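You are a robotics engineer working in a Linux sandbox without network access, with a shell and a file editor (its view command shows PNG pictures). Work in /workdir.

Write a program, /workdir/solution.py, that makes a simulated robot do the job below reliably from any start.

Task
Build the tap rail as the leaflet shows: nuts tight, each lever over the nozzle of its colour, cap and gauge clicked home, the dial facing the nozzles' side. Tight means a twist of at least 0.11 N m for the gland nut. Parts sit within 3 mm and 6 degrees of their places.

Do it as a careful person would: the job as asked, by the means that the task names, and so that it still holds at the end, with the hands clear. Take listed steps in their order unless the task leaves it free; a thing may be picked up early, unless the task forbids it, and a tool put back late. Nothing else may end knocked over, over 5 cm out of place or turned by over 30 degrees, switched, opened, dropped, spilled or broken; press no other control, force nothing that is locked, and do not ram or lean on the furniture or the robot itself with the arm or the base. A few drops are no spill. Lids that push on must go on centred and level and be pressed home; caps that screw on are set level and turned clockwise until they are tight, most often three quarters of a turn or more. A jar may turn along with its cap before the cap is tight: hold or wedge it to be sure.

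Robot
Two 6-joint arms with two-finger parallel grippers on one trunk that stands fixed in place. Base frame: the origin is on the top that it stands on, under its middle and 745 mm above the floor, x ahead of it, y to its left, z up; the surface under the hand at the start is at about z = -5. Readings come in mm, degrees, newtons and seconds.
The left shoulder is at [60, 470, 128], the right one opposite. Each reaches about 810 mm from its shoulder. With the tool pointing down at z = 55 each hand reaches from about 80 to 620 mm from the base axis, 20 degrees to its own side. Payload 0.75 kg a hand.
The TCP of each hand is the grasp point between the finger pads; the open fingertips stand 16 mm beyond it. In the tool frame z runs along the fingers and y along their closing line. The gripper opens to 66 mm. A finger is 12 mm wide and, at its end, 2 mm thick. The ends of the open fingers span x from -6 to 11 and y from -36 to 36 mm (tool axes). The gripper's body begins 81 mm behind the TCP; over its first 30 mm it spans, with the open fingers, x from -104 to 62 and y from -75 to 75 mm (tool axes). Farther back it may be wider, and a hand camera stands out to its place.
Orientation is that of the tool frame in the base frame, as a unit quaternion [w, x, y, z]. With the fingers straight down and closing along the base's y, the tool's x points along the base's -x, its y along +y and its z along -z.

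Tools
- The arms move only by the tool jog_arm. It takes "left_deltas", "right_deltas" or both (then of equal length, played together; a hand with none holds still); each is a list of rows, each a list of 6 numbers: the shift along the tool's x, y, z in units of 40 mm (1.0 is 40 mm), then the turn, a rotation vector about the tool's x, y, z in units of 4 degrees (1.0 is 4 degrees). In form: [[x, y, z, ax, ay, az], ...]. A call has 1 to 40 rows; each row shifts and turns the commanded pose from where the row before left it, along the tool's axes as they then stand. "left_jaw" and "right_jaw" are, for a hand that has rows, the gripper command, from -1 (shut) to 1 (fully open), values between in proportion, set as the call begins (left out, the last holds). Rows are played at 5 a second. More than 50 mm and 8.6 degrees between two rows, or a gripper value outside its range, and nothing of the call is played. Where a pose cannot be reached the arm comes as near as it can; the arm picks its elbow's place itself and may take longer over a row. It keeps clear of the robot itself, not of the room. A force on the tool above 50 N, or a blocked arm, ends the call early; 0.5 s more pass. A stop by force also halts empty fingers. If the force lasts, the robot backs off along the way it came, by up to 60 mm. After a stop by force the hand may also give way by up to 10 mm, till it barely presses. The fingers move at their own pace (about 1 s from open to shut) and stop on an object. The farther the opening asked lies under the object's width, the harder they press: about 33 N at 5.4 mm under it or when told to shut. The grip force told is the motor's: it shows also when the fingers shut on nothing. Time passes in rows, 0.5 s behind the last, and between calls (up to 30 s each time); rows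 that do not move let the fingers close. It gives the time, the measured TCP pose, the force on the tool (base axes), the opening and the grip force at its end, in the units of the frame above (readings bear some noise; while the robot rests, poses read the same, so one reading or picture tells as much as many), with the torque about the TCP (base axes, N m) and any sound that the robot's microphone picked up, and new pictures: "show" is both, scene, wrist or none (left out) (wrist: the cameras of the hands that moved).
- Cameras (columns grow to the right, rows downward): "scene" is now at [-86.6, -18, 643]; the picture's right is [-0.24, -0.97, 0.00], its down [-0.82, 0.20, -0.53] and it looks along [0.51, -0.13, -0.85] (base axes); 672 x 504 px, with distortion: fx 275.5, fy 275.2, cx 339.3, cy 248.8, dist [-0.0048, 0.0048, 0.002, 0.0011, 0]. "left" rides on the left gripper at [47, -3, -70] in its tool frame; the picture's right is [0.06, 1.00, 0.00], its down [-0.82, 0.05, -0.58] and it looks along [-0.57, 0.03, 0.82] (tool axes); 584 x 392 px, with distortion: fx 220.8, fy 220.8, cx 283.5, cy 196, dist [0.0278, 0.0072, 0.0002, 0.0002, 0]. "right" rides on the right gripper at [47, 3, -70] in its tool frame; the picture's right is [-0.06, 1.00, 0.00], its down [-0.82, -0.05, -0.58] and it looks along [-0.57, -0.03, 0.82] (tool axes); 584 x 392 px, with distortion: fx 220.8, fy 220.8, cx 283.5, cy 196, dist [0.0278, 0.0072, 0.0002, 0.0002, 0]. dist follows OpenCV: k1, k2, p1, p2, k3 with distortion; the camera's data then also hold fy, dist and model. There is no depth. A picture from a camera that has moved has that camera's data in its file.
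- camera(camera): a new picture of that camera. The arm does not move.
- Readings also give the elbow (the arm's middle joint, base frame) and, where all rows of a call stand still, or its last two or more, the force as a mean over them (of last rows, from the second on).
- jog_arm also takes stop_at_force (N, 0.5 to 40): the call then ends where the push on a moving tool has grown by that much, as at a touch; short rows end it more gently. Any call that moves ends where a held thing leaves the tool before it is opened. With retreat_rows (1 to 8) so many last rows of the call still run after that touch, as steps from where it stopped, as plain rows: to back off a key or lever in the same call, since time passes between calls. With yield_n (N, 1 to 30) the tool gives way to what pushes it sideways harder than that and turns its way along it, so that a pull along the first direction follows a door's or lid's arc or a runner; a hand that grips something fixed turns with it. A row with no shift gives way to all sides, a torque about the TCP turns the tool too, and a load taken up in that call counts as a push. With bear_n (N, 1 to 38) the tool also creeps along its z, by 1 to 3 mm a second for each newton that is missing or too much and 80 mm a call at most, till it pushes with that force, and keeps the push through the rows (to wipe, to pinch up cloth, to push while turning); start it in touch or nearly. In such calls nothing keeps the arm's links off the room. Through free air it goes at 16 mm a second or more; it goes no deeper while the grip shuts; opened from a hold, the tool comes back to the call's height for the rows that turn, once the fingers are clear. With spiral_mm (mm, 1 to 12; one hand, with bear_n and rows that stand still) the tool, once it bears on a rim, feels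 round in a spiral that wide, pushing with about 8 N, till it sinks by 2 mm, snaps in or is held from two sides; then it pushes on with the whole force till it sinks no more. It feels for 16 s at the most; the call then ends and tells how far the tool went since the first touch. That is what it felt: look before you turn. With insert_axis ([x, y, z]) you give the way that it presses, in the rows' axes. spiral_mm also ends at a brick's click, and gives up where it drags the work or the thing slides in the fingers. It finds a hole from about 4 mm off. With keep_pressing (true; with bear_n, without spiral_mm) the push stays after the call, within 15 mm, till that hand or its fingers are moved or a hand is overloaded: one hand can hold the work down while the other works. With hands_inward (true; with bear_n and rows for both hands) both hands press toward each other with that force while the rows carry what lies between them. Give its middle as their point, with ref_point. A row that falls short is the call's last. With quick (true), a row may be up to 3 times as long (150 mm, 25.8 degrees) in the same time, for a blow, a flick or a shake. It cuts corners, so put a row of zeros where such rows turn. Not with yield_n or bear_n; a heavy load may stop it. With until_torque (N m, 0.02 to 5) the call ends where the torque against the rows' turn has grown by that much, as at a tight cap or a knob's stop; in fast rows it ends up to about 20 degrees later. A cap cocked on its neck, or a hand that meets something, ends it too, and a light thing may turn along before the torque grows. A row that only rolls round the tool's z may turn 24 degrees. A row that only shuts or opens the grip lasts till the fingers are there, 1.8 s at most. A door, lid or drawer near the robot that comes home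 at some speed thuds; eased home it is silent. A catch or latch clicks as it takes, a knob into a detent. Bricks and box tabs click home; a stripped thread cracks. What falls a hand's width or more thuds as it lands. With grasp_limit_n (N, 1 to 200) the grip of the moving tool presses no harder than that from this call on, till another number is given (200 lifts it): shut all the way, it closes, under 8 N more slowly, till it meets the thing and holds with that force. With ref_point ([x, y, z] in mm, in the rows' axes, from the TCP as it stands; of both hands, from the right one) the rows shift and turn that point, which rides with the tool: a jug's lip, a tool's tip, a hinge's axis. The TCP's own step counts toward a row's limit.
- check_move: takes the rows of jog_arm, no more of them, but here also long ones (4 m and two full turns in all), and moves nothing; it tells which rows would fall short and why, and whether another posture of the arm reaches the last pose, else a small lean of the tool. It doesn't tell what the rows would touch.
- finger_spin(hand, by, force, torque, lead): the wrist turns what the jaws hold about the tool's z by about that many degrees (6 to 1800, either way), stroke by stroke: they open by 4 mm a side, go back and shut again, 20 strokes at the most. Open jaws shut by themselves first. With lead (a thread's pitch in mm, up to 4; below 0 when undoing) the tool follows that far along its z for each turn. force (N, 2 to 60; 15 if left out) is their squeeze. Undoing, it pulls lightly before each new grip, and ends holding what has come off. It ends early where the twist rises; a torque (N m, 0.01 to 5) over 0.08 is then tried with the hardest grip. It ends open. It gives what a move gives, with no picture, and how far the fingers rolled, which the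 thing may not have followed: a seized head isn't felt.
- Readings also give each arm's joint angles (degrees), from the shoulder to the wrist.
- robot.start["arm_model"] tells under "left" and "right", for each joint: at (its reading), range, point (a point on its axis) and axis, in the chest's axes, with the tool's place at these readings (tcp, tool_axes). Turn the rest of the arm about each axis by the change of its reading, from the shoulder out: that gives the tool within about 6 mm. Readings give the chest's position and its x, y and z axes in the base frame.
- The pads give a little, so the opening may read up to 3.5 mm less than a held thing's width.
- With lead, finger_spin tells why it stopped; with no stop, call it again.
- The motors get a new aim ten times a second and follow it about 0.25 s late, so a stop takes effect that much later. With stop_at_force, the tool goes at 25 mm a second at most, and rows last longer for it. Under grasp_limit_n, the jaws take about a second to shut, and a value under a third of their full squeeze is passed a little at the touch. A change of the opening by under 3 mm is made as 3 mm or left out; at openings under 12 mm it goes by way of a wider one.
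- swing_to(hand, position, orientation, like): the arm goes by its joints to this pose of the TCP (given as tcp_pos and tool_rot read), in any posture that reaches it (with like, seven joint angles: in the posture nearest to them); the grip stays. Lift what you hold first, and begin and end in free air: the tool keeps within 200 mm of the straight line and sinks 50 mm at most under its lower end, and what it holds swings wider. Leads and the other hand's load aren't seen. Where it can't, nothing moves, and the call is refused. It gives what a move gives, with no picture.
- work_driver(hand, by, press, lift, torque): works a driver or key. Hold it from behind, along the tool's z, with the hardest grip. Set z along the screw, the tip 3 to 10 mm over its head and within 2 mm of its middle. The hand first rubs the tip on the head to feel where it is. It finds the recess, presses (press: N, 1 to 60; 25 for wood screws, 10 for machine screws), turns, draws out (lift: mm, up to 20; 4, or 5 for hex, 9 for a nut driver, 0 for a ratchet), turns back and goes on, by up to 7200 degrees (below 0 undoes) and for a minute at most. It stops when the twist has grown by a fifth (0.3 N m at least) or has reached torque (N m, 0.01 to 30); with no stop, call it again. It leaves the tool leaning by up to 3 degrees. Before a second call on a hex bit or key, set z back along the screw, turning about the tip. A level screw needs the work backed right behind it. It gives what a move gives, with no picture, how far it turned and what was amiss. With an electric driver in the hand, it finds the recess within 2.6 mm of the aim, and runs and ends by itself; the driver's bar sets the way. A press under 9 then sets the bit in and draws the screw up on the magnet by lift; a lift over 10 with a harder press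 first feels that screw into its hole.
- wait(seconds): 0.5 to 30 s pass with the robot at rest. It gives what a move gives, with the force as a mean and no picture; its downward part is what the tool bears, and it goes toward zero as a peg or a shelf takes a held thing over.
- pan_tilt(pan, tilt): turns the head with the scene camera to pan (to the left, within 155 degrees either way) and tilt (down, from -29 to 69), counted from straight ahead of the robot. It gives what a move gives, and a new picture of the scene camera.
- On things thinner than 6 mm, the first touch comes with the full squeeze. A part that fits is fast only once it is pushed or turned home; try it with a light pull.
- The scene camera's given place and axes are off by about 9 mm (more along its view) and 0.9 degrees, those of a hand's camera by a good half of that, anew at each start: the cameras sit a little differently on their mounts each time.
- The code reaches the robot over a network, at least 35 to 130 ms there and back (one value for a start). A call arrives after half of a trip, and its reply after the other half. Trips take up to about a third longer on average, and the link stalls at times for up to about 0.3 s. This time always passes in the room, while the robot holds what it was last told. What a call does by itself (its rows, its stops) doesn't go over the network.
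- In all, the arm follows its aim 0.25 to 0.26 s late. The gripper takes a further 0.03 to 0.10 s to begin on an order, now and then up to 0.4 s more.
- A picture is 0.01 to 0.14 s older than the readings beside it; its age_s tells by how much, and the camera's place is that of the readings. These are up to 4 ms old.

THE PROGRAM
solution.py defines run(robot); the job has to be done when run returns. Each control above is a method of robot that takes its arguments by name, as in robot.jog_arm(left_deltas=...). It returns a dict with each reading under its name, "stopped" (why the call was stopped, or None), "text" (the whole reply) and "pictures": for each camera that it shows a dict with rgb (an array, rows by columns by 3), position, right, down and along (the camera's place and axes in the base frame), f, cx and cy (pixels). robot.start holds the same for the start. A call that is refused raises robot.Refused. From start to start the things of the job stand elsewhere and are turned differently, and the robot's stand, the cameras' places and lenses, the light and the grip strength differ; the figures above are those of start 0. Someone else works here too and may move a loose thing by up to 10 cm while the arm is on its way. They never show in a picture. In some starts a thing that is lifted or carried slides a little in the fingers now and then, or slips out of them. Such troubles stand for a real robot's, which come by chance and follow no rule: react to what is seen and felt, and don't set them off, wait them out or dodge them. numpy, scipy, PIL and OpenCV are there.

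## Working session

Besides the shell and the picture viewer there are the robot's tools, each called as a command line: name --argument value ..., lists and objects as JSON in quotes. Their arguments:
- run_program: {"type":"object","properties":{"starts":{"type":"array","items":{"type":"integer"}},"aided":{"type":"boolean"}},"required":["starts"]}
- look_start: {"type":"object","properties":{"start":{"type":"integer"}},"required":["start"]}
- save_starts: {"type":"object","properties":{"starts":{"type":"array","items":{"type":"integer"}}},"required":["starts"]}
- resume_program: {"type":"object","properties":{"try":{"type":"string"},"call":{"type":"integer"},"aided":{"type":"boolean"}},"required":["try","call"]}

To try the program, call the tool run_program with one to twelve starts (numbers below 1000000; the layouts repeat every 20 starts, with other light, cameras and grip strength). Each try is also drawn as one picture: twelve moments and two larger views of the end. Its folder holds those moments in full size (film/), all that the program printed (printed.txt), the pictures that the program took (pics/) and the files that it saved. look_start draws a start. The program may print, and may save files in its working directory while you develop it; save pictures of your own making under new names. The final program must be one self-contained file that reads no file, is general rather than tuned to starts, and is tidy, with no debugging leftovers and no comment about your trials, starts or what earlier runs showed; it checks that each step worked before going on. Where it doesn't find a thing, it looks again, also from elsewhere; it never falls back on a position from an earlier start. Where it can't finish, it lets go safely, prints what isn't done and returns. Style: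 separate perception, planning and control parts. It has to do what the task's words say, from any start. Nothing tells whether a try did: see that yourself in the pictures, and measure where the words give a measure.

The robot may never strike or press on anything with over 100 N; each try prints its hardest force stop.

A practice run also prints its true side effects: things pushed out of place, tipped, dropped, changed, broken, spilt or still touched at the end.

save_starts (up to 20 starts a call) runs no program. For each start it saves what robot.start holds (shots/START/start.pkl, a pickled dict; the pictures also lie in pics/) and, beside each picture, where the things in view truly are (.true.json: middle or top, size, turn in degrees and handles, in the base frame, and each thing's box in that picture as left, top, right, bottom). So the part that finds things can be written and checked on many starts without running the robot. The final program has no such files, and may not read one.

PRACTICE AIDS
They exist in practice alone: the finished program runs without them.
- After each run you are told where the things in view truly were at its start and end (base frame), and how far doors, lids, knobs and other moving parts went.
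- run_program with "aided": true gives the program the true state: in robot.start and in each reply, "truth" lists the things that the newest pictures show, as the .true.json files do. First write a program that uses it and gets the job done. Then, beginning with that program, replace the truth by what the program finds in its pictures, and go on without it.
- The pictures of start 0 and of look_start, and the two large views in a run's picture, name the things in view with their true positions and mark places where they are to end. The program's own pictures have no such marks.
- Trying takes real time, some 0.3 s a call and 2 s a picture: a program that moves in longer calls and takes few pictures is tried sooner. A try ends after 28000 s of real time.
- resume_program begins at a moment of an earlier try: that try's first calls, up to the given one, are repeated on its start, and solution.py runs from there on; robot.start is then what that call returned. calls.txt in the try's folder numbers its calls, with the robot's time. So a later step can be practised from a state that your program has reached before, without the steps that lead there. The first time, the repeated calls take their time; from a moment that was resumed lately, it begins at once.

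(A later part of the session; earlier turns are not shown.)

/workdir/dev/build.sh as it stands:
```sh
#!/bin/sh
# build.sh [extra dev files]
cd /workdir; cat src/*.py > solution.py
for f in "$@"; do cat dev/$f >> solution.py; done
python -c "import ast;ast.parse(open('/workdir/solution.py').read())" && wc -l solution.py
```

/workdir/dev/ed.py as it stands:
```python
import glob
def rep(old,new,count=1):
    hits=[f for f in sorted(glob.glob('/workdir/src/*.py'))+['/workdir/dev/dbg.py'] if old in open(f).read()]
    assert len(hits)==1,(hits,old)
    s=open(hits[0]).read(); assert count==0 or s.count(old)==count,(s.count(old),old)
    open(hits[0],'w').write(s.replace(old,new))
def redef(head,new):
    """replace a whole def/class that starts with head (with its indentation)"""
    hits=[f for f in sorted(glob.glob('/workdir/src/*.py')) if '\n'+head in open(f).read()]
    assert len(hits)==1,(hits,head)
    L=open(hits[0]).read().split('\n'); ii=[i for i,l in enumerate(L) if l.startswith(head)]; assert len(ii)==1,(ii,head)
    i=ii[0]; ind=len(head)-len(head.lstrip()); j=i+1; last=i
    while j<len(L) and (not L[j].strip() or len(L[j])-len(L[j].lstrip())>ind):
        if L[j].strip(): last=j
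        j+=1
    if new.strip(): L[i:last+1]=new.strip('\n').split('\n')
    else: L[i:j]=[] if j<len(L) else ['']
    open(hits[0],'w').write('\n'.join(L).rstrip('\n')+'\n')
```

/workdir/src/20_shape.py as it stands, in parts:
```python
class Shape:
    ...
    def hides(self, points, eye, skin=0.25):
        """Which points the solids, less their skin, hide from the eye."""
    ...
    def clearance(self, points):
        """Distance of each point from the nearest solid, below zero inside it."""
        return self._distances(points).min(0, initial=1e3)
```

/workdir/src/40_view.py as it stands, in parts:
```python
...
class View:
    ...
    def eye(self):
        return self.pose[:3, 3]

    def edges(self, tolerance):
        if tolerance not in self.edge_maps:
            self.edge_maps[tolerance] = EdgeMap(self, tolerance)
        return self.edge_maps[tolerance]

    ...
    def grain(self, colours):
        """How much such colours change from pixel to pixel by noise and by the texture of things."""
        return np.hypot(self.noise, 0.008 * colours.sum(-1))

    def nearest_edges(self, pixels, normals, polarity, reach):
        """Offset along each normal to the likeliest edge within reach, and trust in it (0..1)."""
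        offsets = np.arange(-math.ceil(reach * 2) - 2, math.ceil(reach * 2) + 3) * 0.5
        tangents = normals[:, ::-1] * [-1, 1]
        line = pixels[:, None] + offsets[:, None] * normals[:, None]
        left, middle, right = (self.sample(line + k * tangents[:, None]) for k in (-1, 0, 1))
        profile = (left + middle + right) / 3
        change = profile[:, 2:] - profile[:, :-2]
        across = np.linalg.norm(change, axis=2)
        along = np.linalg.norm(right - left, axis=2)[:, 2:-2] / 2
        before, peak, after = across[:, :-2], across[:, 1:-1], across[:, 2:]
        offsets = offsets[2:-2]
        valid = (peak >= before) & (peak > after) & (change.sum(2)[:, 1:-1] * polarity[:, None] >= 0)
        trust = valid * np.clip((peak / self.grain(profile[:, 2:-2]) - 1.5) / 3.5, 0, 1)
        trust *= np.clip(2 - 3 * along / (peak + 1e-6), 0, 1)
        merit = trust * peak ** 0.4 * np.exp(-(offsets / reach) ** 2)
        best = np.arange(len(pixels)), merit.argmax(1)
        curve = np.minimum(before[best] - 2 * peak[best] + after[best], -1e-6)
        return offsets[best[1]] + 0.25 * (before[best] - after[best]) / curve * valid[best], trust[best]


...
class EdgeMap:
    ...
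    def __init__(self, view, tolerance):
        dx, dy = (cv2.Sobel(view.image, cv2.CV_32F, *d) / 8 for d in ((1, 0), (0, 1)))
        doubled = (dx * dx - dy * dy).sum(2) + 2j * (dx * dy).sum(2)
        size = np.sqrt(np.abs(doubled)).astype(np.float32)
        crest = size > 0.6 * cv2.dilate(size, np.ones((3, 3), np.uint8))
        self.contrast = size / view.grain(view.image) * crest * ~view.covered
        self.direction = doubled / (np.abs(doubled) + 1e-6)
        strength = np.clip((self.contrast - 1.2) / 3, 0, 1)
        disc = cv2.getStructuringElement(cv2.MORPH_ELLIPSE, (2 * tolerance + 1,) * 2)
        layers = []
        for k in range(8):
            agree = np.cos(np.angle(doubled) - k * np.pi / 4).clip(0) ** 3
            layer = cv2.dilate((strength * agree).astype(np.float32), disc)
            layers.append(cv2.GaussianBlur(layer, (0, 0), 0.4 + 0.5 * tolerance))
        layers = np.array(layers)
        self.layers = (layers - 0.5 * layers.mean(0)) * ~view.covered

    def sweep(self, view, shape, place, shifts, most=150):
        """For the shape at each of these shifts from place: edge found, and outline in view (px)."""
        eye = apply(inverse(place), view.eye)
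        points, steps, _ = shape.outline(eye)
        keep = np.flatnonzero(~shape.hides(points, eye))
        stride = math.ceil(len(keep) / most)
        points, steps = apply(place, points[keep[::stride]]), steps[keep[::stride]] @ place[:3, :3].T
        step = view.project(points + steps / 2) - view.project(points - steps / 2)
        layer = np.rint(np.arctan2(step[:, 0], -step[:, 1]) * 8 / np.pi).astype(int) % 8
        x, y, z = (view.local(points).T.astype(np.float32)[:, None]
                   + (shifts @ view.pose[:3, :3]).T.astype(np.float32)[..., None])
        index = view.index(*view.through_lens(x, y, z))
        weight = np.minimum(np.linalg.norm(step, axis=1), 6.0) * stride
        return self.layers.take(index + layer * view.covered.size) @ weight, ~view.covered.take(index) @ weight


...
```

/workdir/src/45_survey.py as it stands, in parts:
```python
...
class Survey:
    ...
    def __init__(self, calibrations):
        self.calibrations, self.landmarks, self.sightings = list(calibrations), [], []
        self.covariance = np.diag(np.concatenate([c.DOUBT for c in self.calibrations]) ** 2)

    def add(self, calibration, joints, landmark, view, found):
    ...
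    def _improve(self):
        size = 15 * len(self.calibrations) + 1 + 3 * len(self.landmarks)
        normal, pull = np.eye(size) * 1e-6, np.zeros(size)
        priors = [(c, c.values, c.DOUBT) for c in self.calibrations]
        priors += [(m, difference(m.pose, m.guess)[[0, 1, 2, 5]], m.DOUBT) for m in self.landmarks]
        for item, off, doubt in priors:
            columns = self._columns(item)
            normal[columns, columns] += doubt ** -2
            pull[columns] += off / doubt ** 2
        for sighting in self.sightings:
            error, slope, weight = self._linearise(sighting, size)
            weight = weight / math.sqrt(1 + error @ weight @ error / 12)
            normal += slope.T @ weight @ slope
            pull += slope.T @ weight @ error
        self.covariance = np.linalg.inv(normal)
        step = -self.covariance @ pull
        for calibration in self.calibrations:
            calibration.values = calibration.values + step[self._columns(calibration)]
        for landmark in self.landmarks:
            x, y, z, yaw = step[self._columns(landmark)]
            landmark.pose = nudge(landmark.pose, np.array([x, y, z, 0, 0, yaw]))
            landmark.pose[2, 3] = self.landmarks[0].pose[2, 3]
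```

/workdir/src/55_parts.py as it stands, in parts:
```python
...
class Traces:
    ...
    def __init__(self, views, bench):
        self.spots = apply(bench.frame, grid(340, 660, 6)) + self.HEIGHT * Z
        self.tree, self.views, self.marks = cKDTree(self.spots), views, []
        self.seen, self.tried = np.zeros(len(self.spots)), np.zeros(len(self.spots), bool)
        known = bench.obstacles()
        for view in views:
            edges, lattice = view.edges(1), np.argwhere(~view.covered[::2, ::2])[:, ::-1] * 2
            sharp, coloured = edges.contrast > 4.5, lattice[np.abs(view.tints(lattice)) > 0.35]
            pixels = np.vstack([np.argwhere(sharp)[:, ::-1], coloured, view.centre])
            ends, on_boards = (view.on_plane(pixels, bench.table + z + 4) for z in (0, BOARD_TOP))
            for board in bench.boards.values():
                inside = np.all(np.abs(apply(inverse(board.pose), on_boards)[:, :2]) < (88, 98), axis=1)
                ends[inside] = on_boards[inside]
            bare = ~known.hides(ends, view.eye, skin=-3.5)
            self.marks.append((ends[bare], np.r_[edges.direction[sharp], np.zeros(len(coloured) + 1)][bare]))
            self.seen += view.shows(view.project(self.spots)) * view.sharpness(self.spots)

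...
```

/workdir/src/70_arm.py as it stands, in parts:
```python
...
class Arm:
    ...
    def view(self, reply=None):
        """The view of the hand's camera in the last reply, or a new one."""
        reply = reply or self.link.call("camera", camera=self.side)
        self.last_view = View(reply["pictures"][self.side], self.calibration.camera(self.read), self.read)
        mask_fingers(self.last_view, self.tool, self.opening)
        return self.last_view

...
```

run_program --starts '[100,101,102,103,114,115,116,117,119,106,107,108]' --aided true

```text
start 100: the program ran to its end; ended at 1299 s after 565 calls; force stops 0; side effects: none; picture: runs/033_start100/film.png
truly, at the start (base frame, mm): tap rail middle [255.0, -63.0, 22.0], turned 158.0 degrees; taper plug middle [369.0, 226.0, 32.0], turned 14.0 degrees; red tap lever middle [239.0, -352.0, 12.0], turned 134.0 degrees; taper plug middle [187.0, 124.0, 32.0], turned -41.0 degrees; yellow tap lever middle [336.0, -438.0, 11.0], turned 45.0 degrees; taper plug middle [358.0, 332.0, 22.0], turned -125.0 degrees; blue tap lever middle [303.0, -324.0, 12.0], turned -6.0 degrees; gland nut middle [357.0, 129.0, 12.0], turned 130.0 degrees; gland nut middle [246.0, 317.0, 12.0], turned -12.0 degrees; gland nut middle [265.0, 168.0, 12.0], turned -83.0 degrees; blanking cap middle [198.0, 294.0, 15.0], turned 74.0 degrees; pressure gauge middle [282.0, -255.0, 16.0], turned 65.0 degrees; tap rail parts board middle [260.0, 221.0, 8.0], turned -89.0 degrees; tap rail parts board middle [274.0, -347.0, 7.0], turned -75.0 degrees; tap rail leaflet middle [528.0, -64.0, 127.0], turned -87.0 degrees
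truly, at the end (base frame, mm): tap rail middle [255.0, -63.0, 22.0], turned 158.0 degrees; taper plug middle [255.0, -63.0, 51.0], turned -22.0 degrees; red tap lever middle [323.0, -71.0, 73.0], turned 159.0 degrees; taper plug middle [316.0, -88.0, 51.0], turned -20.0 degrees; yellow tap lever middle [262.0, -46.0, 73.0], turned 158.0 degrees; taper plug middle [194.0, -39.0, 51.0], turned 159.0 degrees; blue tap lever middle [201.0, -22.0, 73.0], turned 159.0 degrees; gland nut middle [317.0, -87.0, 48.0], turned 114.0 degrees; gland nut middle [255.0, -63.0, 48.0], turned -49.0 degrees; gland nut middle [194.0, -39.0, 48.0], turned -104.0 degrees; blanking cap middle [367.0, -107.0, 38.0], turned 81.0 degrees; pressure gauge middle [144.0, -19.0, 62.0], turned 158.0 degrees; tap rail parts board middle [274.0, -347.0, 7.0], turned -75.0 degrees; tap rail parts board middle [260.0, 221.0, 8.0], turned -89.0 degrees
The tap rail is built.

start 101: the simulator could not run this start; take another

start 102: the simulator could not run this start; take another

start 103: the simulator could not run this start; take another

start 114: the simulator could not run this start; take another

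start 115: the program ran to its end; ended at 1586 s after 700 calls; force stops 0; side effects: none; picture: runs/033_start115/film.png
truly, at the start (base frame, mm): tap rail middle [322.0, -55.0, 18.0], turned 3.0 degrees; taper plug middle [354.0, 141.0, 1.0], turned -167.0 degrees; red tap lever middle [478.0, -243.0, 8.0], turned -82.0 degrees; taper plug middle [271.0, 344.0, 29.0], turned 35.0 degrees; yellow tap lever middle [408.0, -365.0, 8.0], turned -166.0 degrees; taper plug middle [365.0, 287.0, 29.0], turned -58.0 degrees; blue tap lever middle [264.0, -269.0, 8.0], turned -26.0 degrees; gland nut middle [204.0, 336.0, 8.0], turned -33.0 degrees; gland nut middle [325.0, 246.0, 8.0], turned -77.0 degrees; gland nut middle [273.0, 186.0, 8.0], turned 102.0 degrees; blanking cap middle [99.0, 265.0, 2.0], turned 88.0 degrees; pressure gauge middle [401.0, -209.0, 12.0], turned -6.0 degrees; tap rail parts board middle [376.0, -296.0, 4.0], turned -86.0 degrees; tap rail leaflet middle [575.0, 37.0, 124.0], turned -76.0 degrees; tap rail parts board middle [260.0, 263.0, 4.0], turned -76.0 degrees
truly, at the end (base frame, mm): tap rail middle [322.0, -55.0, 18.0], turned 3.0 degrees; taper plug middle [388.0, -52.0, 48.0], turned 3.0 degrees; red tap lever middle [257.0, -77.0, 70.0], turned 4.0 degrees; taper plug middle [256.0, -58.0, 48.0], turned 4.0 degrees; yellow tap lever middle [323.0, -73.0, 70.0], turned 3.0 degrees; taper plug middle [322.0, -55.0, 48.0], turned -177.0 degrees; blue tap lever middle [389.0, -70.0, 70.0], turned 3.0 degrees; gland nut middle [322.0, -55.0, 45.0], turned -62.0 degrees; gland nut middle [388.0, -52.0, 45.0], turned 124.0 degrees; gland nut middle [256.0, -58.0, 45.0], turned 91.0 degrees; blanking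 cap middle [202.0, -61.0, 35.0], turned 89.0 degrees; pressure gauge middle [442.0, -49.0, 59.0], turned 3.0 degrees; tap rail parts board middle [260.0, 263.0, 4.0], turned -76.0 degrees; tap rail parts board middle [376.0, -296.0, 4.0], turned -86.0 degrees
The tap rail is built.

start 116: the program ran to its end; ended at 1362 s after 599 calls; force stops 0; side effects: none; picture: runs/033_start116/film.png
truly, at the start (base frame, mm): tap rail middle [270.0, 36.0, 24.0], turned 81.0 degrees; taper plug middle [296.0, 417.0, 25.0], turned 88.0 degrees; red tap lever middle [221.0, -352.0, 14.0], turned -1.0 degrees; taper plug middle [378.0, 274.0, 35.0], turned -10.0 degrees; yellow tap lever middle [284.0, -220.0, 14.0], turned 156.0 degrees; taper plug middle [370.0, 392.0, 35.0], turned -139.0 degrees; blue tap lever middle [394.0, -318.0, 12.0], turned -39.0 degrees; gland nut middle [276.0, 360.0, 14.0], turned 11.0 degrees; gland nut middle [215.0, 413.0, 11.0], turned -30.0 degrees; gland nut middle [252.0, 239.0, 14.0], turned 135.0 degrees; blanking cap middle [203.0, 306.0, 17.0], turned -90.0 degrees; pressure gauge middle [298.0, -370.0, 14.0], turned -106.0 degrees; tap rail leaflet middle [535.0, 77.0, 130.0], turned -92.0 degrees; tap rail parts board middle [276.0, -253.0, 10.0], turned -90.0 degrees; tap rail parts board middle [273.0, 307.0, 10.0], turned -90.0 degrees
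truly, at the end (base frame, mm): tap rail middle [270.0, 36.0, 24.0], turned 81.0 degrees; taper plug middle [259.0, -29.0, 54.0], turned 80.0 degrees; red tap lever middle [277.0, -32.0, 76.0], turned 80.0 degrees; taper plug middle [270.0, 36.0, 54.0], turned -98.0 degrees; yellow tap lever middle [288.0, 33.0, 76.0], turned 82.0 degrees; taper plug middle [280.0, 101.0, 54.0], turned -99.0 degrees; blue tap lever middle [298.0, 99.0, 76.0], turned 81.0 degrees; gland nut middle [259.0, -29.0, 50.0], turned -30.0 degrees; gland nut middle [280.0, 101.0, 50.0], turned -98.0 degrees; gland nut middle [270.0, 36.0, 50.0], turned 113.0 degrees; blanking cap middle [251.0, -82.0, 40.0], turned -98.0 degrees; pressure gauge middle [289.0, 155.0, 64.0], turned 80.0 degrees; tap rail parts board middle [273.0, 307.0, 10.0], turned -90.0 degrees; tap rail parts board middle [276.0, -253.0, 10.0], turned -90.0 degrees
The tap rail is built.

start 117: the simulator could not run this start; take another

start 119: the program ran to its end; ended at 1329 s after 608 calls; force stops 0; side effects: none; picture: runs/033_start119/film.png
truly, at the start (base frame, mm): tap rail middle [307.0, 3.0, 20.0], turned 6.0 degrees; taper plug middle [399.0, 388.0, 30.0], turned -173.0 degrees; red tap lever middle [311.0, -289.0, 10.0], turned 94.0 degrees; taper plug middle [464.0, 286.0, 3.0], turned -82.0 degrees; yellow tap lever middle [337.0, -364.0, 10.0], turned 20.0 degrees; taper plug middle [413.0, 326.0, 30.0], turned -166.0 degrees; blue tap lever middle [398.0, -191.0, 10.0], turned -107.0 degrees; gland nut middle [438.0, 212.0, 7.0], turned -178.0 degrees; gland nut middle [308.0, 303.0, 10.0], turned 13.0 degrees; gland nut middle [280.0, 204.0, 10.0],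 turned 136.0 degrees; blanking cap middle [180.0, 299.0, 3.0], turned 124.0 degrees; pressure gauge middle [451.0, -319.0, 14.0], turned 105.0 degrees; tap rail parts board middle [315.0, 287.0, 6.0], turned -83.0 degrees; tap rail parts board middle [394.0, -288.0, 5.0], turned -82.0 degrees; tap rail leaflet middle [623.0, -50.0, 125.0], turned -77.0 degrees
truly, at the end (base frame, mm): tap rail middle [307.0, 3.0, 20.0], turned 6.0 degrees; red tap lever middle [243.0, -22.0, 71.0], turned 6.0 degrees; taper plug middle [372.0, 10.0, 49.0], turned -175.0 degrees; yellow tap lever middle [309.0, -15.0, 71.0], turned 6.0 degrees; blue tap lever middle [374.0, -8.0, 71.0], turned 5.0 degrees; gland nut middle [241.0, -4.0, 46.0], turned 136.0 degrees; gland nut middle [307.0, 3.0, 46.0], turned -15.0 degrees; gland nut middle [372.0, 10.0, 46.0], turned 128.0 degrees; blanking cap middle [187.0, -10.0, 36.0], turned 103.0 degrees; pressure gauge middle [426.0, 15.0, 60.0], turned 6.0 degrees; tap rail parts board middle [315.0, 287.0, 6.0], turned -83.0 degrees; tap rail parts board middle [394.0, -288.0, 5.0], turned -82.0 degrees
The tap rail is built.

start 106: the program ran to its end; ended at 1508 s after 652 calls; force stops 0; side effects: none; picture: runs/033_start106/film.png
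truly, at the start (base frame, mm): tap rail middle [282.0, -24.0, 18.0], turned -33.0 degrees; taper plug middle [487.0, 217.0, 11.0], turned -70.0 degrees; red tap lever middle [403.0, -391.0, 8.0], turned -129.0 degrees; taper plug middle [296.0, 257.0, 29.0], turned 141.0 degrees; yellow tap lever middle [253.0, -396.0, 8.0], turned -109.0 degrees; taper plug middle [244.0, 168.0, 29.0], turned 62.0 degrees; blue tap lever middle [264.0, -294.0, 8.0], turned -170.0 degrees; gland nut middle [345.0, 364.0, 6.0], turned -120.0 degrees; gland nut middle [417.0, 150.0, 7.0], turned -130.0 degrees; gland nut middle [354.0, 130.0, -2.0], turned -64.0 degrees; blanking cap middle [264.0, 332.0, 12.0], turned 164.0 degrees; pressure gauge middle [338.0, -220.0, 12.0], turned -57.0 degrees; tap rail parts board middle [353.0, 258.0, 4.0], turned -93.0 degrees; tap rail parts board middle [319.0, -301.0, 4.0], turned -93.0 degrees; tap rail leaflet middle [600.0, 9.0, 124.0], turned -89.0 degrees
truly, at the end (base frame, mm): tap rail middle [282.0, -24.0, 18.0], turned -33.0 degrees; taper plug middle [337.0, -60.0, 48.0], turned 147.0 degrees; red tap lever middle [217.0, -2.0, 70.0], turned -35.0 degrees; taper plug middle [227.0, 13.0, 48.0], turned 145.0 degrees; yellow tap lever middle [272.0, -39.0, 70.0], turned -33.0 degrees; taper plug middle [282.0, -24.0, 48.0], turned -33.0 degrees; blue tap lever middle [327.0, -75.0, 70.0], turned -33.0 degrees; gland nut middle [227.0, 12.0, 44.0], turned 142.0 degrees; gland nut middle [282.0, -24.0, 44.0], turned -115.0 degrees; gland nut middle [337.0, -60.0, 44.0], turned -95.0 degrees; blanking cap middle [182.0, 42.0, 35.0], turned 142.0 degrees; pressure gauge middle [382.0, -90.0, 58.0], turned -34.0 degrees; tap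 rail parts board middle [317.0, -303.0, 4.0], turned -94.0 degrees; tap rail parts board middle [352.0, 258.0, 4.0], turned -93.0 degrees
The tap rail is built.

start 107: the simulator could not run this start; take another

start 108: the program ran to its end; ended at 1454 s after 613 calls; force stops 0; side effects: none; picture: runs/033_start108/film.png
truly, at the start (base frame, mm): tap rail middle [308.0, 48.0, 26.0], turned 173.0 degrees; taper plug middle [439.0, 381.0, 37.0], turned -130.0 degrees; red tap lever middle [421.0, -122.0, 15.0], turned -159.0 degrees; taper plug middle [489.0, 301.0, 9.0], turned 86.0 degrees; yellow tap lever middle [316.0, -226.0, 16.0], turned 160.0 degrees; taper plug middle [282.0, 322.0, 37.0], turned -168.0 degrees; blue tap lever middle [440.0, -296.0, 16.0], turned 2.0 degrees; gland nut middle [342.0, 437.0, 13.0], turned -69.0 degrees; gland nut middle [314.0, 377.0, 16.0], turned 102.0 degrees; gland nut middle [346.0, 234.0, 16.0], turned 26.0 degrees; blanking cap middle [197.0, 374.0, 10.0], turned 59.0 degrees; pressure gauge middle [479.0, -190.0, 20.0], turned -128.0 degrees; tap rail parts board middle [334.0, 326.0, 12.0], turned -85.0 degrees; tap rail parts board middle [380.0, -232.0, 12.0], turned -85.0 degrees; tap rail leaflet middle [630.0, 31.0, 132.0], turned -85.0 degrees
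truly, at the end (base frame, mm): tap rail middle [307.0, 49.0, 26.0], turned 173.0 degrees; taper plug middle [307.0, 49.0, 56.0], turned 172.0 degrees; red tap lever middle [375.0, 59.0, 78.0], turned 173.0 degrees; taper plug middle [242.0, 57.0, 56.0], turned -7.0 degrees; yellow tap lever middle [310.0, 66.0, 78.0], turned 172.0 degrees; taper plug middle [373.0, 41.0, 56.0], turned 173.0 degrees; blue tap lever middle [244.0, 75.0, 78.0], turned 173.0 degrees; gland nut middle [242.0, 57.0, 52.0], turned -157.0 degrees; gland nut middle [373.0, 40.0, 52.0], turned 67.0 degrees; gland nut middle [307.0, 49.0, 52.0], turned -3.0 degrees; blanking cap middle [426.0, 34.0, 43.0], turned 132.0 degrees; pressure gauge middle [188.0, 64.0, 66.0], turned 172.0 degrees; tap rail parts board middle [334.0, 326.0, 12.0], turned -85.0 degrees; tap rail parts board middle [380.0, -232.0, 12.0], turned -85.0 degrees
The tap rail is built.
```

```bash
cd /workdir; ls -d runs/033*; for s in 101 102 103 114 117 107; do ls runs/033_start$s 2>&1 | tr '\n' ' ' | cut -c1-300; echo; done; free -m; df -h /workdir /tmp | cat; cat /sys/fs/cgroup/memory.max /sys/fs/cgroup/memory.events 2>/dev/null; du -sh runs
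```

```text
runs/033_start100
runs/033_start101
runs/033_start102
runs/033_start103
runs/033_start106
runs/033_start107
runs/033_start108
runs/033_start114
runs/033_start115
runs/033_start116
runs/033_start117
runs/033_start119
log.txt pics printed.txt solution.py 

log.txt pics printed.txt solution.py 

log.txt pics printed.txt solution.py 

log.txt pics printed.txt solution.py 

log.txt pics printed.txt solution.py 

log.txt pics printed.txt solution.py 

               total        used        free      shared  buff/cache   available
Mem:            3984         401        3282          13         537        3583
Swap:              0           0           0
Filesystem      Size  Used Avail Use% Mounted on
/dev/vda        252G  7.0G   75G   9% /
/dev/vda        252G  7.0G   75G   9% /
5.5G	runs
```

```bash
cd /workdir/dev; cat > SB <<'EOF'
#!/bin/sh
# SB run : setbacks of all starts
for d in /workdir/runs/$(printf %03d $1)_start*; do echo "== $(basename $d) $(tail -1 $d/log.txt 2>/dev/null | cut -c1-60)"; grep -B1 SETBACK $d/log.txt 2>/dev/null | grep -v "^--" | sed 's/_play < _play2 < _play3 < //; s/ < bring < advance < do//' | cut -c1-140 | head -${2:-12}; grep CHANGED $d/log.txt 2>/dev/null | cut -c1-130 | head -3; done
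EOF
chmod +x SB; ./SB 33
```

```text
== 033_start100 565 total real 1889 cpu 155
== 033_start101 23 board right (0.70 0.35 0.61 0.34) 5 of 6 leaflet 0.70
== 033_start102 24 board right (0.74 0.37 0.66 0.37) 6 of 7 leaflet 0.76
== 033_start103 23 board right (0.70 0.35 0.59 0.35) 6 of 6 leaflet 0.70
== 033_start106 652 total real 2113 cpu 200
598 CHANGED tap rail parts board [319.0 -301.0 4.0] -93.00 0 -> [317.0 -303.0 4.0] -94.00 0
== 033_start107 23 board right (0.41 0.18 0.35 0.17) 5 of 6 leaflet 0.66
== 033_start108 613 total real 2034 cpu 194
388 red lever over its nozzle: the red lever is no longer where it was
388 SETBACK lose < locate < reach < grasp < pick
388 CHANGED red tap lever [421.0 -122.0 15.0] -159.00 17 -> [464.0 -80.0 6.0] 175.00 0
== 033_start114 23 board right (0.65 0.29 0.54 0.29) 6 of 6 leaflet 0.61
== 033_start115 700 total real 2156 cpu 193
398 red lever over its nozzle: the red lever is no longer where it was
398 SETBACK lose < locate < reach < grasp < pick
== 033_start116 599 total real 1945 cpu 168
528 CHANGED blanking cap [251.0 -82.0 42.0] -97.00 0 -> [251.0 -82.0 40.0] -98.00 0
== 033_start117 23 board right (0.85 0.41 0.74 0.42) 5 of 6 leaflet 0.85
== 033_start119 608 total real 1906 cpu 157
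```

```bash
cd /workdir; cat src/20_shape.py src/10_geometry.py
```

```text
class Shape:
    """A rigid thing made of frusta and boxes, with the edges that a camera sees of it.

    An edge is a row of points, each with its step along the edge and a polarity:
    1 where the left of the edge, seen from outside, is the darker side, 0 where
    that isn't known.
    """

    def __init__(self):
        self.points, self.steps = np.zeros((0, 3)), np.zeros((0, 3))
        self.polarity = np.zeros(0)
        self.cone_frames, self.cones = np.zeros((0, 4, 4)), np.zeros((0, 5))
        self.box_frames, self.boxes = np.zeros((0, 4, 4)), np.zeros((0, 3))

    def edge(self, points, steps, polarity=0):
        self.points = np.vstack([self.points, points])
        self.steps = np.vstack([self.steps, steps])
        self.polarity = np.r_[self.polarity, np.broadcast_to(polarity, len(points))]

    def line(self, a, b, count, polarity=0):
        a, step = np.array(a, float), np.subtract(b, a) / count
        self.edge(a + np.outer(np.arange(count) + 0.5, step), np.tile(step, (count, 1)), polarity)

    def loop(self, corners, counts, polarity=0):
        for a, b, count in zip(corners, np.roll(corners, -1, axis=0), itertools.cycle(counts)):
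            if count:
                self.line(a, b, count, polarity)

    def rectangle(self, low, high, z, counts, polarity=0):
        (x0, y0), (x1, y1) = low, high
        self.loop([(x0, y0, z), (x1, y0, z), (x1, y1, z), (x0, y1, z)], counts, polarity)

    def ring(self, radius, z, count, polarity=0, frame=np.eye(4)):
        t = (np.arange(count) + 0.5) * 2 * np.pi / count
        points = np.c_[radius * np.cos(t), radius * np.sin(t), np.full(count, z)]
        steps = np.c_[-np.sin(t), np.cos(t), 0 * t] * 2 * np.pi * radius / count
        self.edge(apply(frame, points), steps @ frame[:3, :3].T, polarity)

    def cone(self, r0, z0, r1, z1, count=0, frame=np.eye(4)):
        """A frustum about the frame's z, with count points on each side of its silhouette."""
        self.cone_frames = np.vstack([self.cone_frames, [frame]])
        self.cones = np.vstack([self.cones, [r0, z0, r1, z1, count]])

    def box(self, low, high, frame=np.eye(4)):
        middle = frame @ pose(np.add(low, high) / 2)
        self.box_frames = np.vstack([self.box_frames, [middle]])
        self.boxes = np.vstack([self.boxes, np.subtract(high, low) / 2])

    def add(self, other, frame=np.eye(4), edges=True):
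        if edges:
            self.edge(apply(frame, other.points), other.steps @ frame[:3, :3].T, other.polarity)
        self.cone_frames = np.vstack([self.cone_frames, frame @ other.cone_frames])
        self.cones = np.vstack([self.cones, other.cones * [1, 1, 1, 1, edges]])
        self.box_frames = np.vstack([self.box_frames, frame @ other.box_frames])
        self.boxes = np.vstack([self.boxes, other.boxes])
        return self

    def near(self, point, reach):
        """The solids and edges that come within reach of a point."""
        close, result = np.linalg.norm(self.points - point, axis=1) < reach, Shape()
        result.edge(self.points[close], self.steps[close], self.polarity[close])
        close = self._distances(point)[:, 0] < reach
        boxes, cones = close[:len(self.boxes)], close[len(self.boxes):]
        result.box_frames, result.boxes = self.box_frames[boxes], self.boxes[boxes]
        result.cone_frames, result.cones = self.cone_frames[cones], self.cones[cones]
        return result

    def outline(self, eye):
        """Points, steps and polarities of all edges and silhouettes, hidden or not."""
        points, steps = [self.points], [self.steps]
        for frame, (r0, z0, r1, z1, count) in zip(self.cone_frames, self.cones):
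            if not count:
                continue
            e = (eye - frame[:3, 3]) @ frame[:3, :3]
            at_eye = r0 + (r1 - r0) * (e[2] - z0) / (z1 - z0)
            spread = math.acos(max(-1, min(1, at_eye / max(math.hypot(e[0], e[1]), 1e-6))))
            for angle in math.atan2(e[1], e[0]) + np.array([spread, -spread]):
                out = np.array([math.cos(angle), math.sin(angle), 0])
                step = ((r1 - r0) * out + (z1 - z0) * Z) / count
                row = r0 * out + z0 * Z + np.outer(np.arange(count) + 0.5, step)
                points.append(apply(frame, row))
                steps.append(np.tile(frame[:3, :3] @ step, (int(count), 1)))
        points = np.vstack(points)
        polarity = np.r_[self.polarity, np.zeros(len(points) - len(self.polarity))]
        return points, np.vstack(steps), polarity

    @staticmethod
    def _local(frames, points):
        """The points' x, y and z in each of the frames."""
        axes = frames[:, :3, :3].transpose(2, 0, 1)
        return axes @ np.reshape(points, (-1, 3)).T - (axes * frames[:, :3, 3]).sum(2, keepdims=True)

    def hides(self, points, eye, skin=0.25):
        """Which points the solids, less their skin, hide from the eye."""
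        p = self._local(self.box_frames, np.vstack([points, eye]))
        p, d = p[..., :-1], p[..., -1:] - p[..., :-1] + 1e-9
        half = self.boxes.T[..., None] - skin
        a, b = (-half - p) / d, (half - p) / d
        hidden = (np.minimum(a, b).max(0, initial=0) < np.maximum(a, b).min(0, initial=1)).any(0)

        p = self._local(self.cone_frames, np.vstack([points, eye]))
        p, d = p[..., :-1], p[..., -1:] - p[..., :-1] + 1e-9
        r0, z0, r1, z1 = self.cones.T[:4, :, None]
        a, b = (z0 + skin - p[2]) / d[2], (z1 - skin - p[2]) / d[2]
        enter, leave = np.maximum(np.minimum(a, b), 0), np.minimum(np.maximum(a, b), 1)
        slope = (r1 - r0) / (z1 - z0)
        radius, growth = r0 - skin + slope * (p[2] - z0), slope * d[2]
        a = d[0] ** 2 + d[1] ** 2 - growth ** 2 + 1e-9
        b = p[0] * d[0] + p[1] * d[1] - radius * growth
        c = p[0] ** 2 + p[1] ** 2 - radius ** 2
        t = np.array([enter, np.minimum(np.maximum(-b / a, enter), leave), leave])
        return hidden | (((a * t + 2 * b) * t + c < 0).any(0) & (enter < leave) & (z1 - z0 > 2 * skin)).any(0)

    def _distances(self, points):
        q = np.abs(self._local(self.box_frames, points)) - self.boxes.T[..., None]
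        boxes = np.sqrt((np.maximum(q, 0) ** 2).sum(0)) + np.minimum(q.max(0), 0)
        x, y, z = self._local(self.cone_frames, points)
        r0, z0, r1, z1 = self.cones.T[:4, :, None]
        radius = r0 + (r1 - r0) * ((z - z0) / (z1 - z0)).clip(0, 1)
        q = np.array([np.maximum(z0 - z, z - z1), np.sqrt(x * x + y * y) - radius])
        return np.vstack([boxes, np.sqrt((np.maximum(q, 0) ** 2).sum(0)) + np.minimum(q.max(0), 0)])

    def clearance(self, points):
        """Distance of each point from the nearest solid, below zero inside it."""
        return self._distances(points).min(0, initial=1e3)
# ----------------------------------------------------------------------------
# Geometry. Lengths are in mm, angles in degrees, poses are 4 x 4 matrices.
# ----------------------------------------------------------------------------

X, Y, Z = np.eye(3)


def unit(v):
    v = np.asarray(v, float)
    return v / np.maximum(np.linalg.norm(v, axis=-1, keepdims=True), 1e-12)


def rotation(vector):
    """Rotation matrix of a rotation vector in degrees."""
    return cv2.Rodrigues(np.radians(np.asarray(vector, float)))[0]


def rotation_vector(matrix):
    return Rotation.from_matrix(matrix[:3, :3]).as_rotvec(degrees=True)


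def pose(position=(0, 0, 0), matrix=None):
    result = np.eye(4)
    result[:3, 3] = position
    if matrix is not None:
        result[:3, :3] = matrix
    return result


def shift(x, y, z):
    return pose((x, y, z))


def turn(axis, angle):
    return pose(matrix=rotation(np.asarray(axis, float) * angle))


def inverse(p):
    return np.linalg.inv(p)


def apply(p, points):
    return np.asarray(points, float) @ p[:3, :3].T + p[:3, 3]


def nudge(p, step):
    """The pose shifted by step[:3] and turned about its own origin by step[3:]."""
    return pose(p[:3, 3] + step[:3], rotation(step[3:]) @ p[:3, :3])


def difference(p, reference):
    """The step that nudges reference onto p."""
    return np.r_[p[:3, 3] - reference[:3, 3], rotation_vector(p[:3, :3] @ reference[:3, :3].T)]


def angle_between(a, b):
    return math.degrees(math.acos(float(np.clip(unit(a) @ unit(b), -1, 1))))


def alignment(a, b):
    """The smallest rotation that takes direction a to direction b."""
    axis = np.cross(a, b)
    if np.linalg.norm(axis) < 1e-9:
        axis = np.cross(a, X if abs(unit(a)[0]) < 0.9 else Y)
    return rotation(unit(axis) * angle_between(a, b))


def heading(direction):
    return math.degrees(math.atan2(direction[1], direction[0]))


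def wrap(angle, period=360.0):
    return (angle + period / 2) % period - period / 2


def distance(a, b):
    return float(np.linalg.norm(np.asarray(a, float) - np.asarray(b, float)))


def level(p, z=0.0):
    """The upright pose at height z with the same place and heading."""
    return pose((*p[:2, 3], z), rotation(Z * heading(p[:3, 0])))
```

run_program --starts '[101]' --aided true

```text
start 101: the program ran to its end; ended at 222 s after 60 calls; force stops 0; side effects: none; picture: runs/034_start101/film.png
truly, at the start (base frame, mm): tap rail middle [272.0, -47.0, 27.0], turned -19.0 degrees; taper plug middle [352.0, 256.0, 37.0], turned 84.0 degrees; red tap lever middle [466.0, -436.0, 17.0], turned -90.0 degrees; taper plug middle [409.0, 171.0, 37.0], turned -136.0 degrees; yellow tap lever middle [230.0, -252.0, 9.0], turned -98.0 degrees; taper plug middle [366.0, 177.0, 37.0], turned -51.0 degrees; blue tap lever middle [393.0, -270.0, 17.0], turned -59.0 degrees; gland nut middle [272.0, 319.0, 14.0], turned 13.0 degrees; gland nut middle [390.0, 318.0, 17.0], turned 46.0 degrees; gland nut middle [248.0, 117.0, 17.0], turned 10.0 degrees; blanking cap middle [153.0, 225.0, 10.0], turned 27.0 degrees; pressure gauge middle [326.0, -438.0, 21.0], turned 129.0 degrees; tap rail parts board middle [311.0, 215.0, 13.0], turned -87.0 degrees; tap rail leaflet middle [585.0, -80.0, 132.0], turned -86.0 degrees; tap rail parts board middle [363.0, -351.0, 12.0], turned -90.0 degrees
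truly, at the end (base frame, mm): tap rail middle [272.0, -47.0, 27.0], turned -19.0 degrees; taper plug middle [352.0, 256.0, 37.0], turned 84.0 degrees; red tap lever middle [466.0, -436.0, 17.0], turned -90.0 degrees; taper plug middle [409.0, 171.0, 37.0], turned -136.0 degrees; yellow tap lever middle [230.0, -252.0, 9.0], turned -98.0 degrees; taper plug middle [366.0, 177.0, 37.0], turned -51.0 degrees; blue tap lever middle [393.0, -270.0, 17.0], turned -59.0 degrees; gland nut middle [272.0, 319.0, 14.0], turned 13.0 degrees; gland nut middle [390.0, 318.0, 17.0], turned 46.0 degrees; gland nut middle [248.0, 117.0, 17.0], turned 10.0 degrees; blanking cap middle [153.0, 225.0, 10.0], turned 27.0 degrees; pressure gauge middle [326.0, -438.0, 21.0], turned 129.0 degrees; tap rail parts board middle [363.0, -351.0, 12.0], turned -90.0 degrees; tap rail parts board middle [311.0, 215.0, 13.0], turned -87.0 degrees
Not done: plug of the red tap; plug of the yellow tap; plug of the blue tap; nut of the red tap, tight; nut of the yellow tap, tight; nut of the blue tap, tight; red lever over its nozzle; yellow lever over its nozzle; blue lever over its nozzle; blanking cap, clicked home; pressure gauge, clicked home
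```

```bash
cd /workdir; grep MEM runs/034_start101/log.txt | sed 's/\[.*\]//' | cut -c1-200; tail -3 runs/034_start101/printed.txt
```

```text
17 calibrated right 8  MEM peak 236 now 236
24 board right (0.67 0.40 0.58 0.40) 6 of 7 leaflet 0.64 MEM peak 328 now 328
26 identify  ((tap 0.38 54) (gla 0.18 -52) (yel 0.85 306) (bla 0.23 -27) (pre 0.00 -309)) MEM peak 429 now 428
27 identify  ((tap 0.32 12) (gla 0.08 -121) (red 0.85 448) (bla 0.40 34) (pre -0.11 -260)) MEM peak 443 now 443
29 identify  ((tap 0.11 -60) (gla 0.29 -7) (yel 0.23 -38) (bla 0.02 -106) (pre 0.69 460)) MEM peak 471 now 471
52 identify  ((tap 0.18 -73) (gla 0.11 -119) (yel 0.01 -147) (bla 0.52 107) (pre -0.21 -350)) MEM peak 522 now 493
Not done: plug of the red tap; plug of the yellow tap; plug of the blue tap; nut of the red tap, tight; nut of the yellow tap, tight; nut of the blue tap, tight; red lever over its nozzle; yellow lever over its nozzle; blue lever over its nozzle; blanking cap, clicked home; pressure gauge, clicked home
```

```bash
cd /workdir/dev; cat > /tmp/e3.py <<'EOF'
from ed import *
rep('''        dx, dy = (cv2.Sobel(view.image, cv2.CV_32F, *d) / 8 for d in ((1, 0), (0, 1)))
        doubled = (dx * dx - dy * dy).sum(2) + 2j * (dx * dy).sum(2)
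        size = np.sqrt(np.abs(doubled)).astype(np.float32)
        crest = size > 0.6 * cv2.dilate(size, np.ones((3, 3), np.uint8))
        self.contrast = size / view.grain(view.image) * crest * ~view.covered
        self.direction = doubled / (np.abs(doubled) + 1e-6)
        strength = np.clip((self.contrast - 1.2) / 3, 0, 1)
''','''        contrast, direction = view.crests()
        strength = np.clip((contrast - 1.2) / 3, 0, 1)
''')
rep("agree = np.cos(np.angle(doubled) - k * np.pi / 4).clip(0) ** 3","agree = np.cos(np.angle(direction) - k * np.pi / 4).clip(0) ** 3")
rep("self.layers = (layers - 0.5 * layers.mean(0)) * ~view.covered","self.percents = np.rint(100 * (layers - 0.5 * layers.mean(0)) * ~view.covered).astype(np.int8)")
rep('''        return self.layers.take(index + layer * view.covered.size) @ weight, ~view.covered.take(index) @ weight''',
'''        return self.percents.take(index + layer * view.covered.size) @ weight / 100, ~view.covered.take(index) @ weight''')
rep('''    def nearest_edges(self''','''    def crests(self):
        """For each pixel the contrast of an edge through it, and its doubled direction as a complex number."""
        dx, dy = (cv2.Sobel(self.image, cv2.CV_32F, *d) / 8 for d in ((1, 0), (0, 1)))
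        doubled = (dx * dx - dy * dy).sum(2) + 2j * (dx * dy).sum(2)
        size = np.sqrt(np.abs(doubled)).astype(np.float32)
        crest = size > 0.6 * cv2.dilate(size, np.ones((3, 3), np.uint8))
        return size / self.grain(self.image) * crest * ~self.covered, doubled / (np.abs(doubled) + 1e-6)

    def nearest_edges(self''')
rep('''            edges, lattice = view.edges(1), np.argwhere(~view.covered[::2, ::2])[:, ::-1] * 2
            sharp, coloured = edges.contrast > 4.5,''','''            (contrast, direction), lattice = view.crests(), np.argwhere(~view.covered[::2, ::2])[:, ::-1] * 2
            sharp, coloured = contrast > 4.5,''')
rep("np.r_[edges.direction[sharp],","np.r_[direction[sharp],")
rep('''        """Which points the solids, less their skin, hide from the eye."""
''','''        """Which points the solids, less their skin, hide from the eye."""
        if len(points) > self.BATCH:
            return np.concatenate([self.hides(half, eye, skin) for half in np.array_split(points, 2)])
''')
rep('''        """Distance of each point from the nearest solid, below zero inside it."""
''','''        """Distance of each point from the nearest solid, below zero inside it."""
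        if len(points) > self.BATCH:
            return np.concatenate([self.clearance(half) for half in np.array_split(points, 2)])
''')
rep('''    that isn't known.
    """
''','''    that isn't known.
    """

    BATCH = 1500
''')
rep('''        self.covariance = np.diag(np.concatenate([c.DOUBT for c in self.calibrations]) ** 2)
''','')
rep('''        self.covariance = np.linalg.inv(normal)
        step = -self.covariance @ pull
''','''        step = -np.linalg.solve(normal, pull)
''')
EOF
PYTHONPATH=. python3 /tmp/e3.py; grep -n "\.covariance\|\.layers\|\.contrast\|\.direction" ../src/*.py; sh build.sh dbg.py; python names.py
```

```text
2735 solution.py
unused globals {'os'}
```

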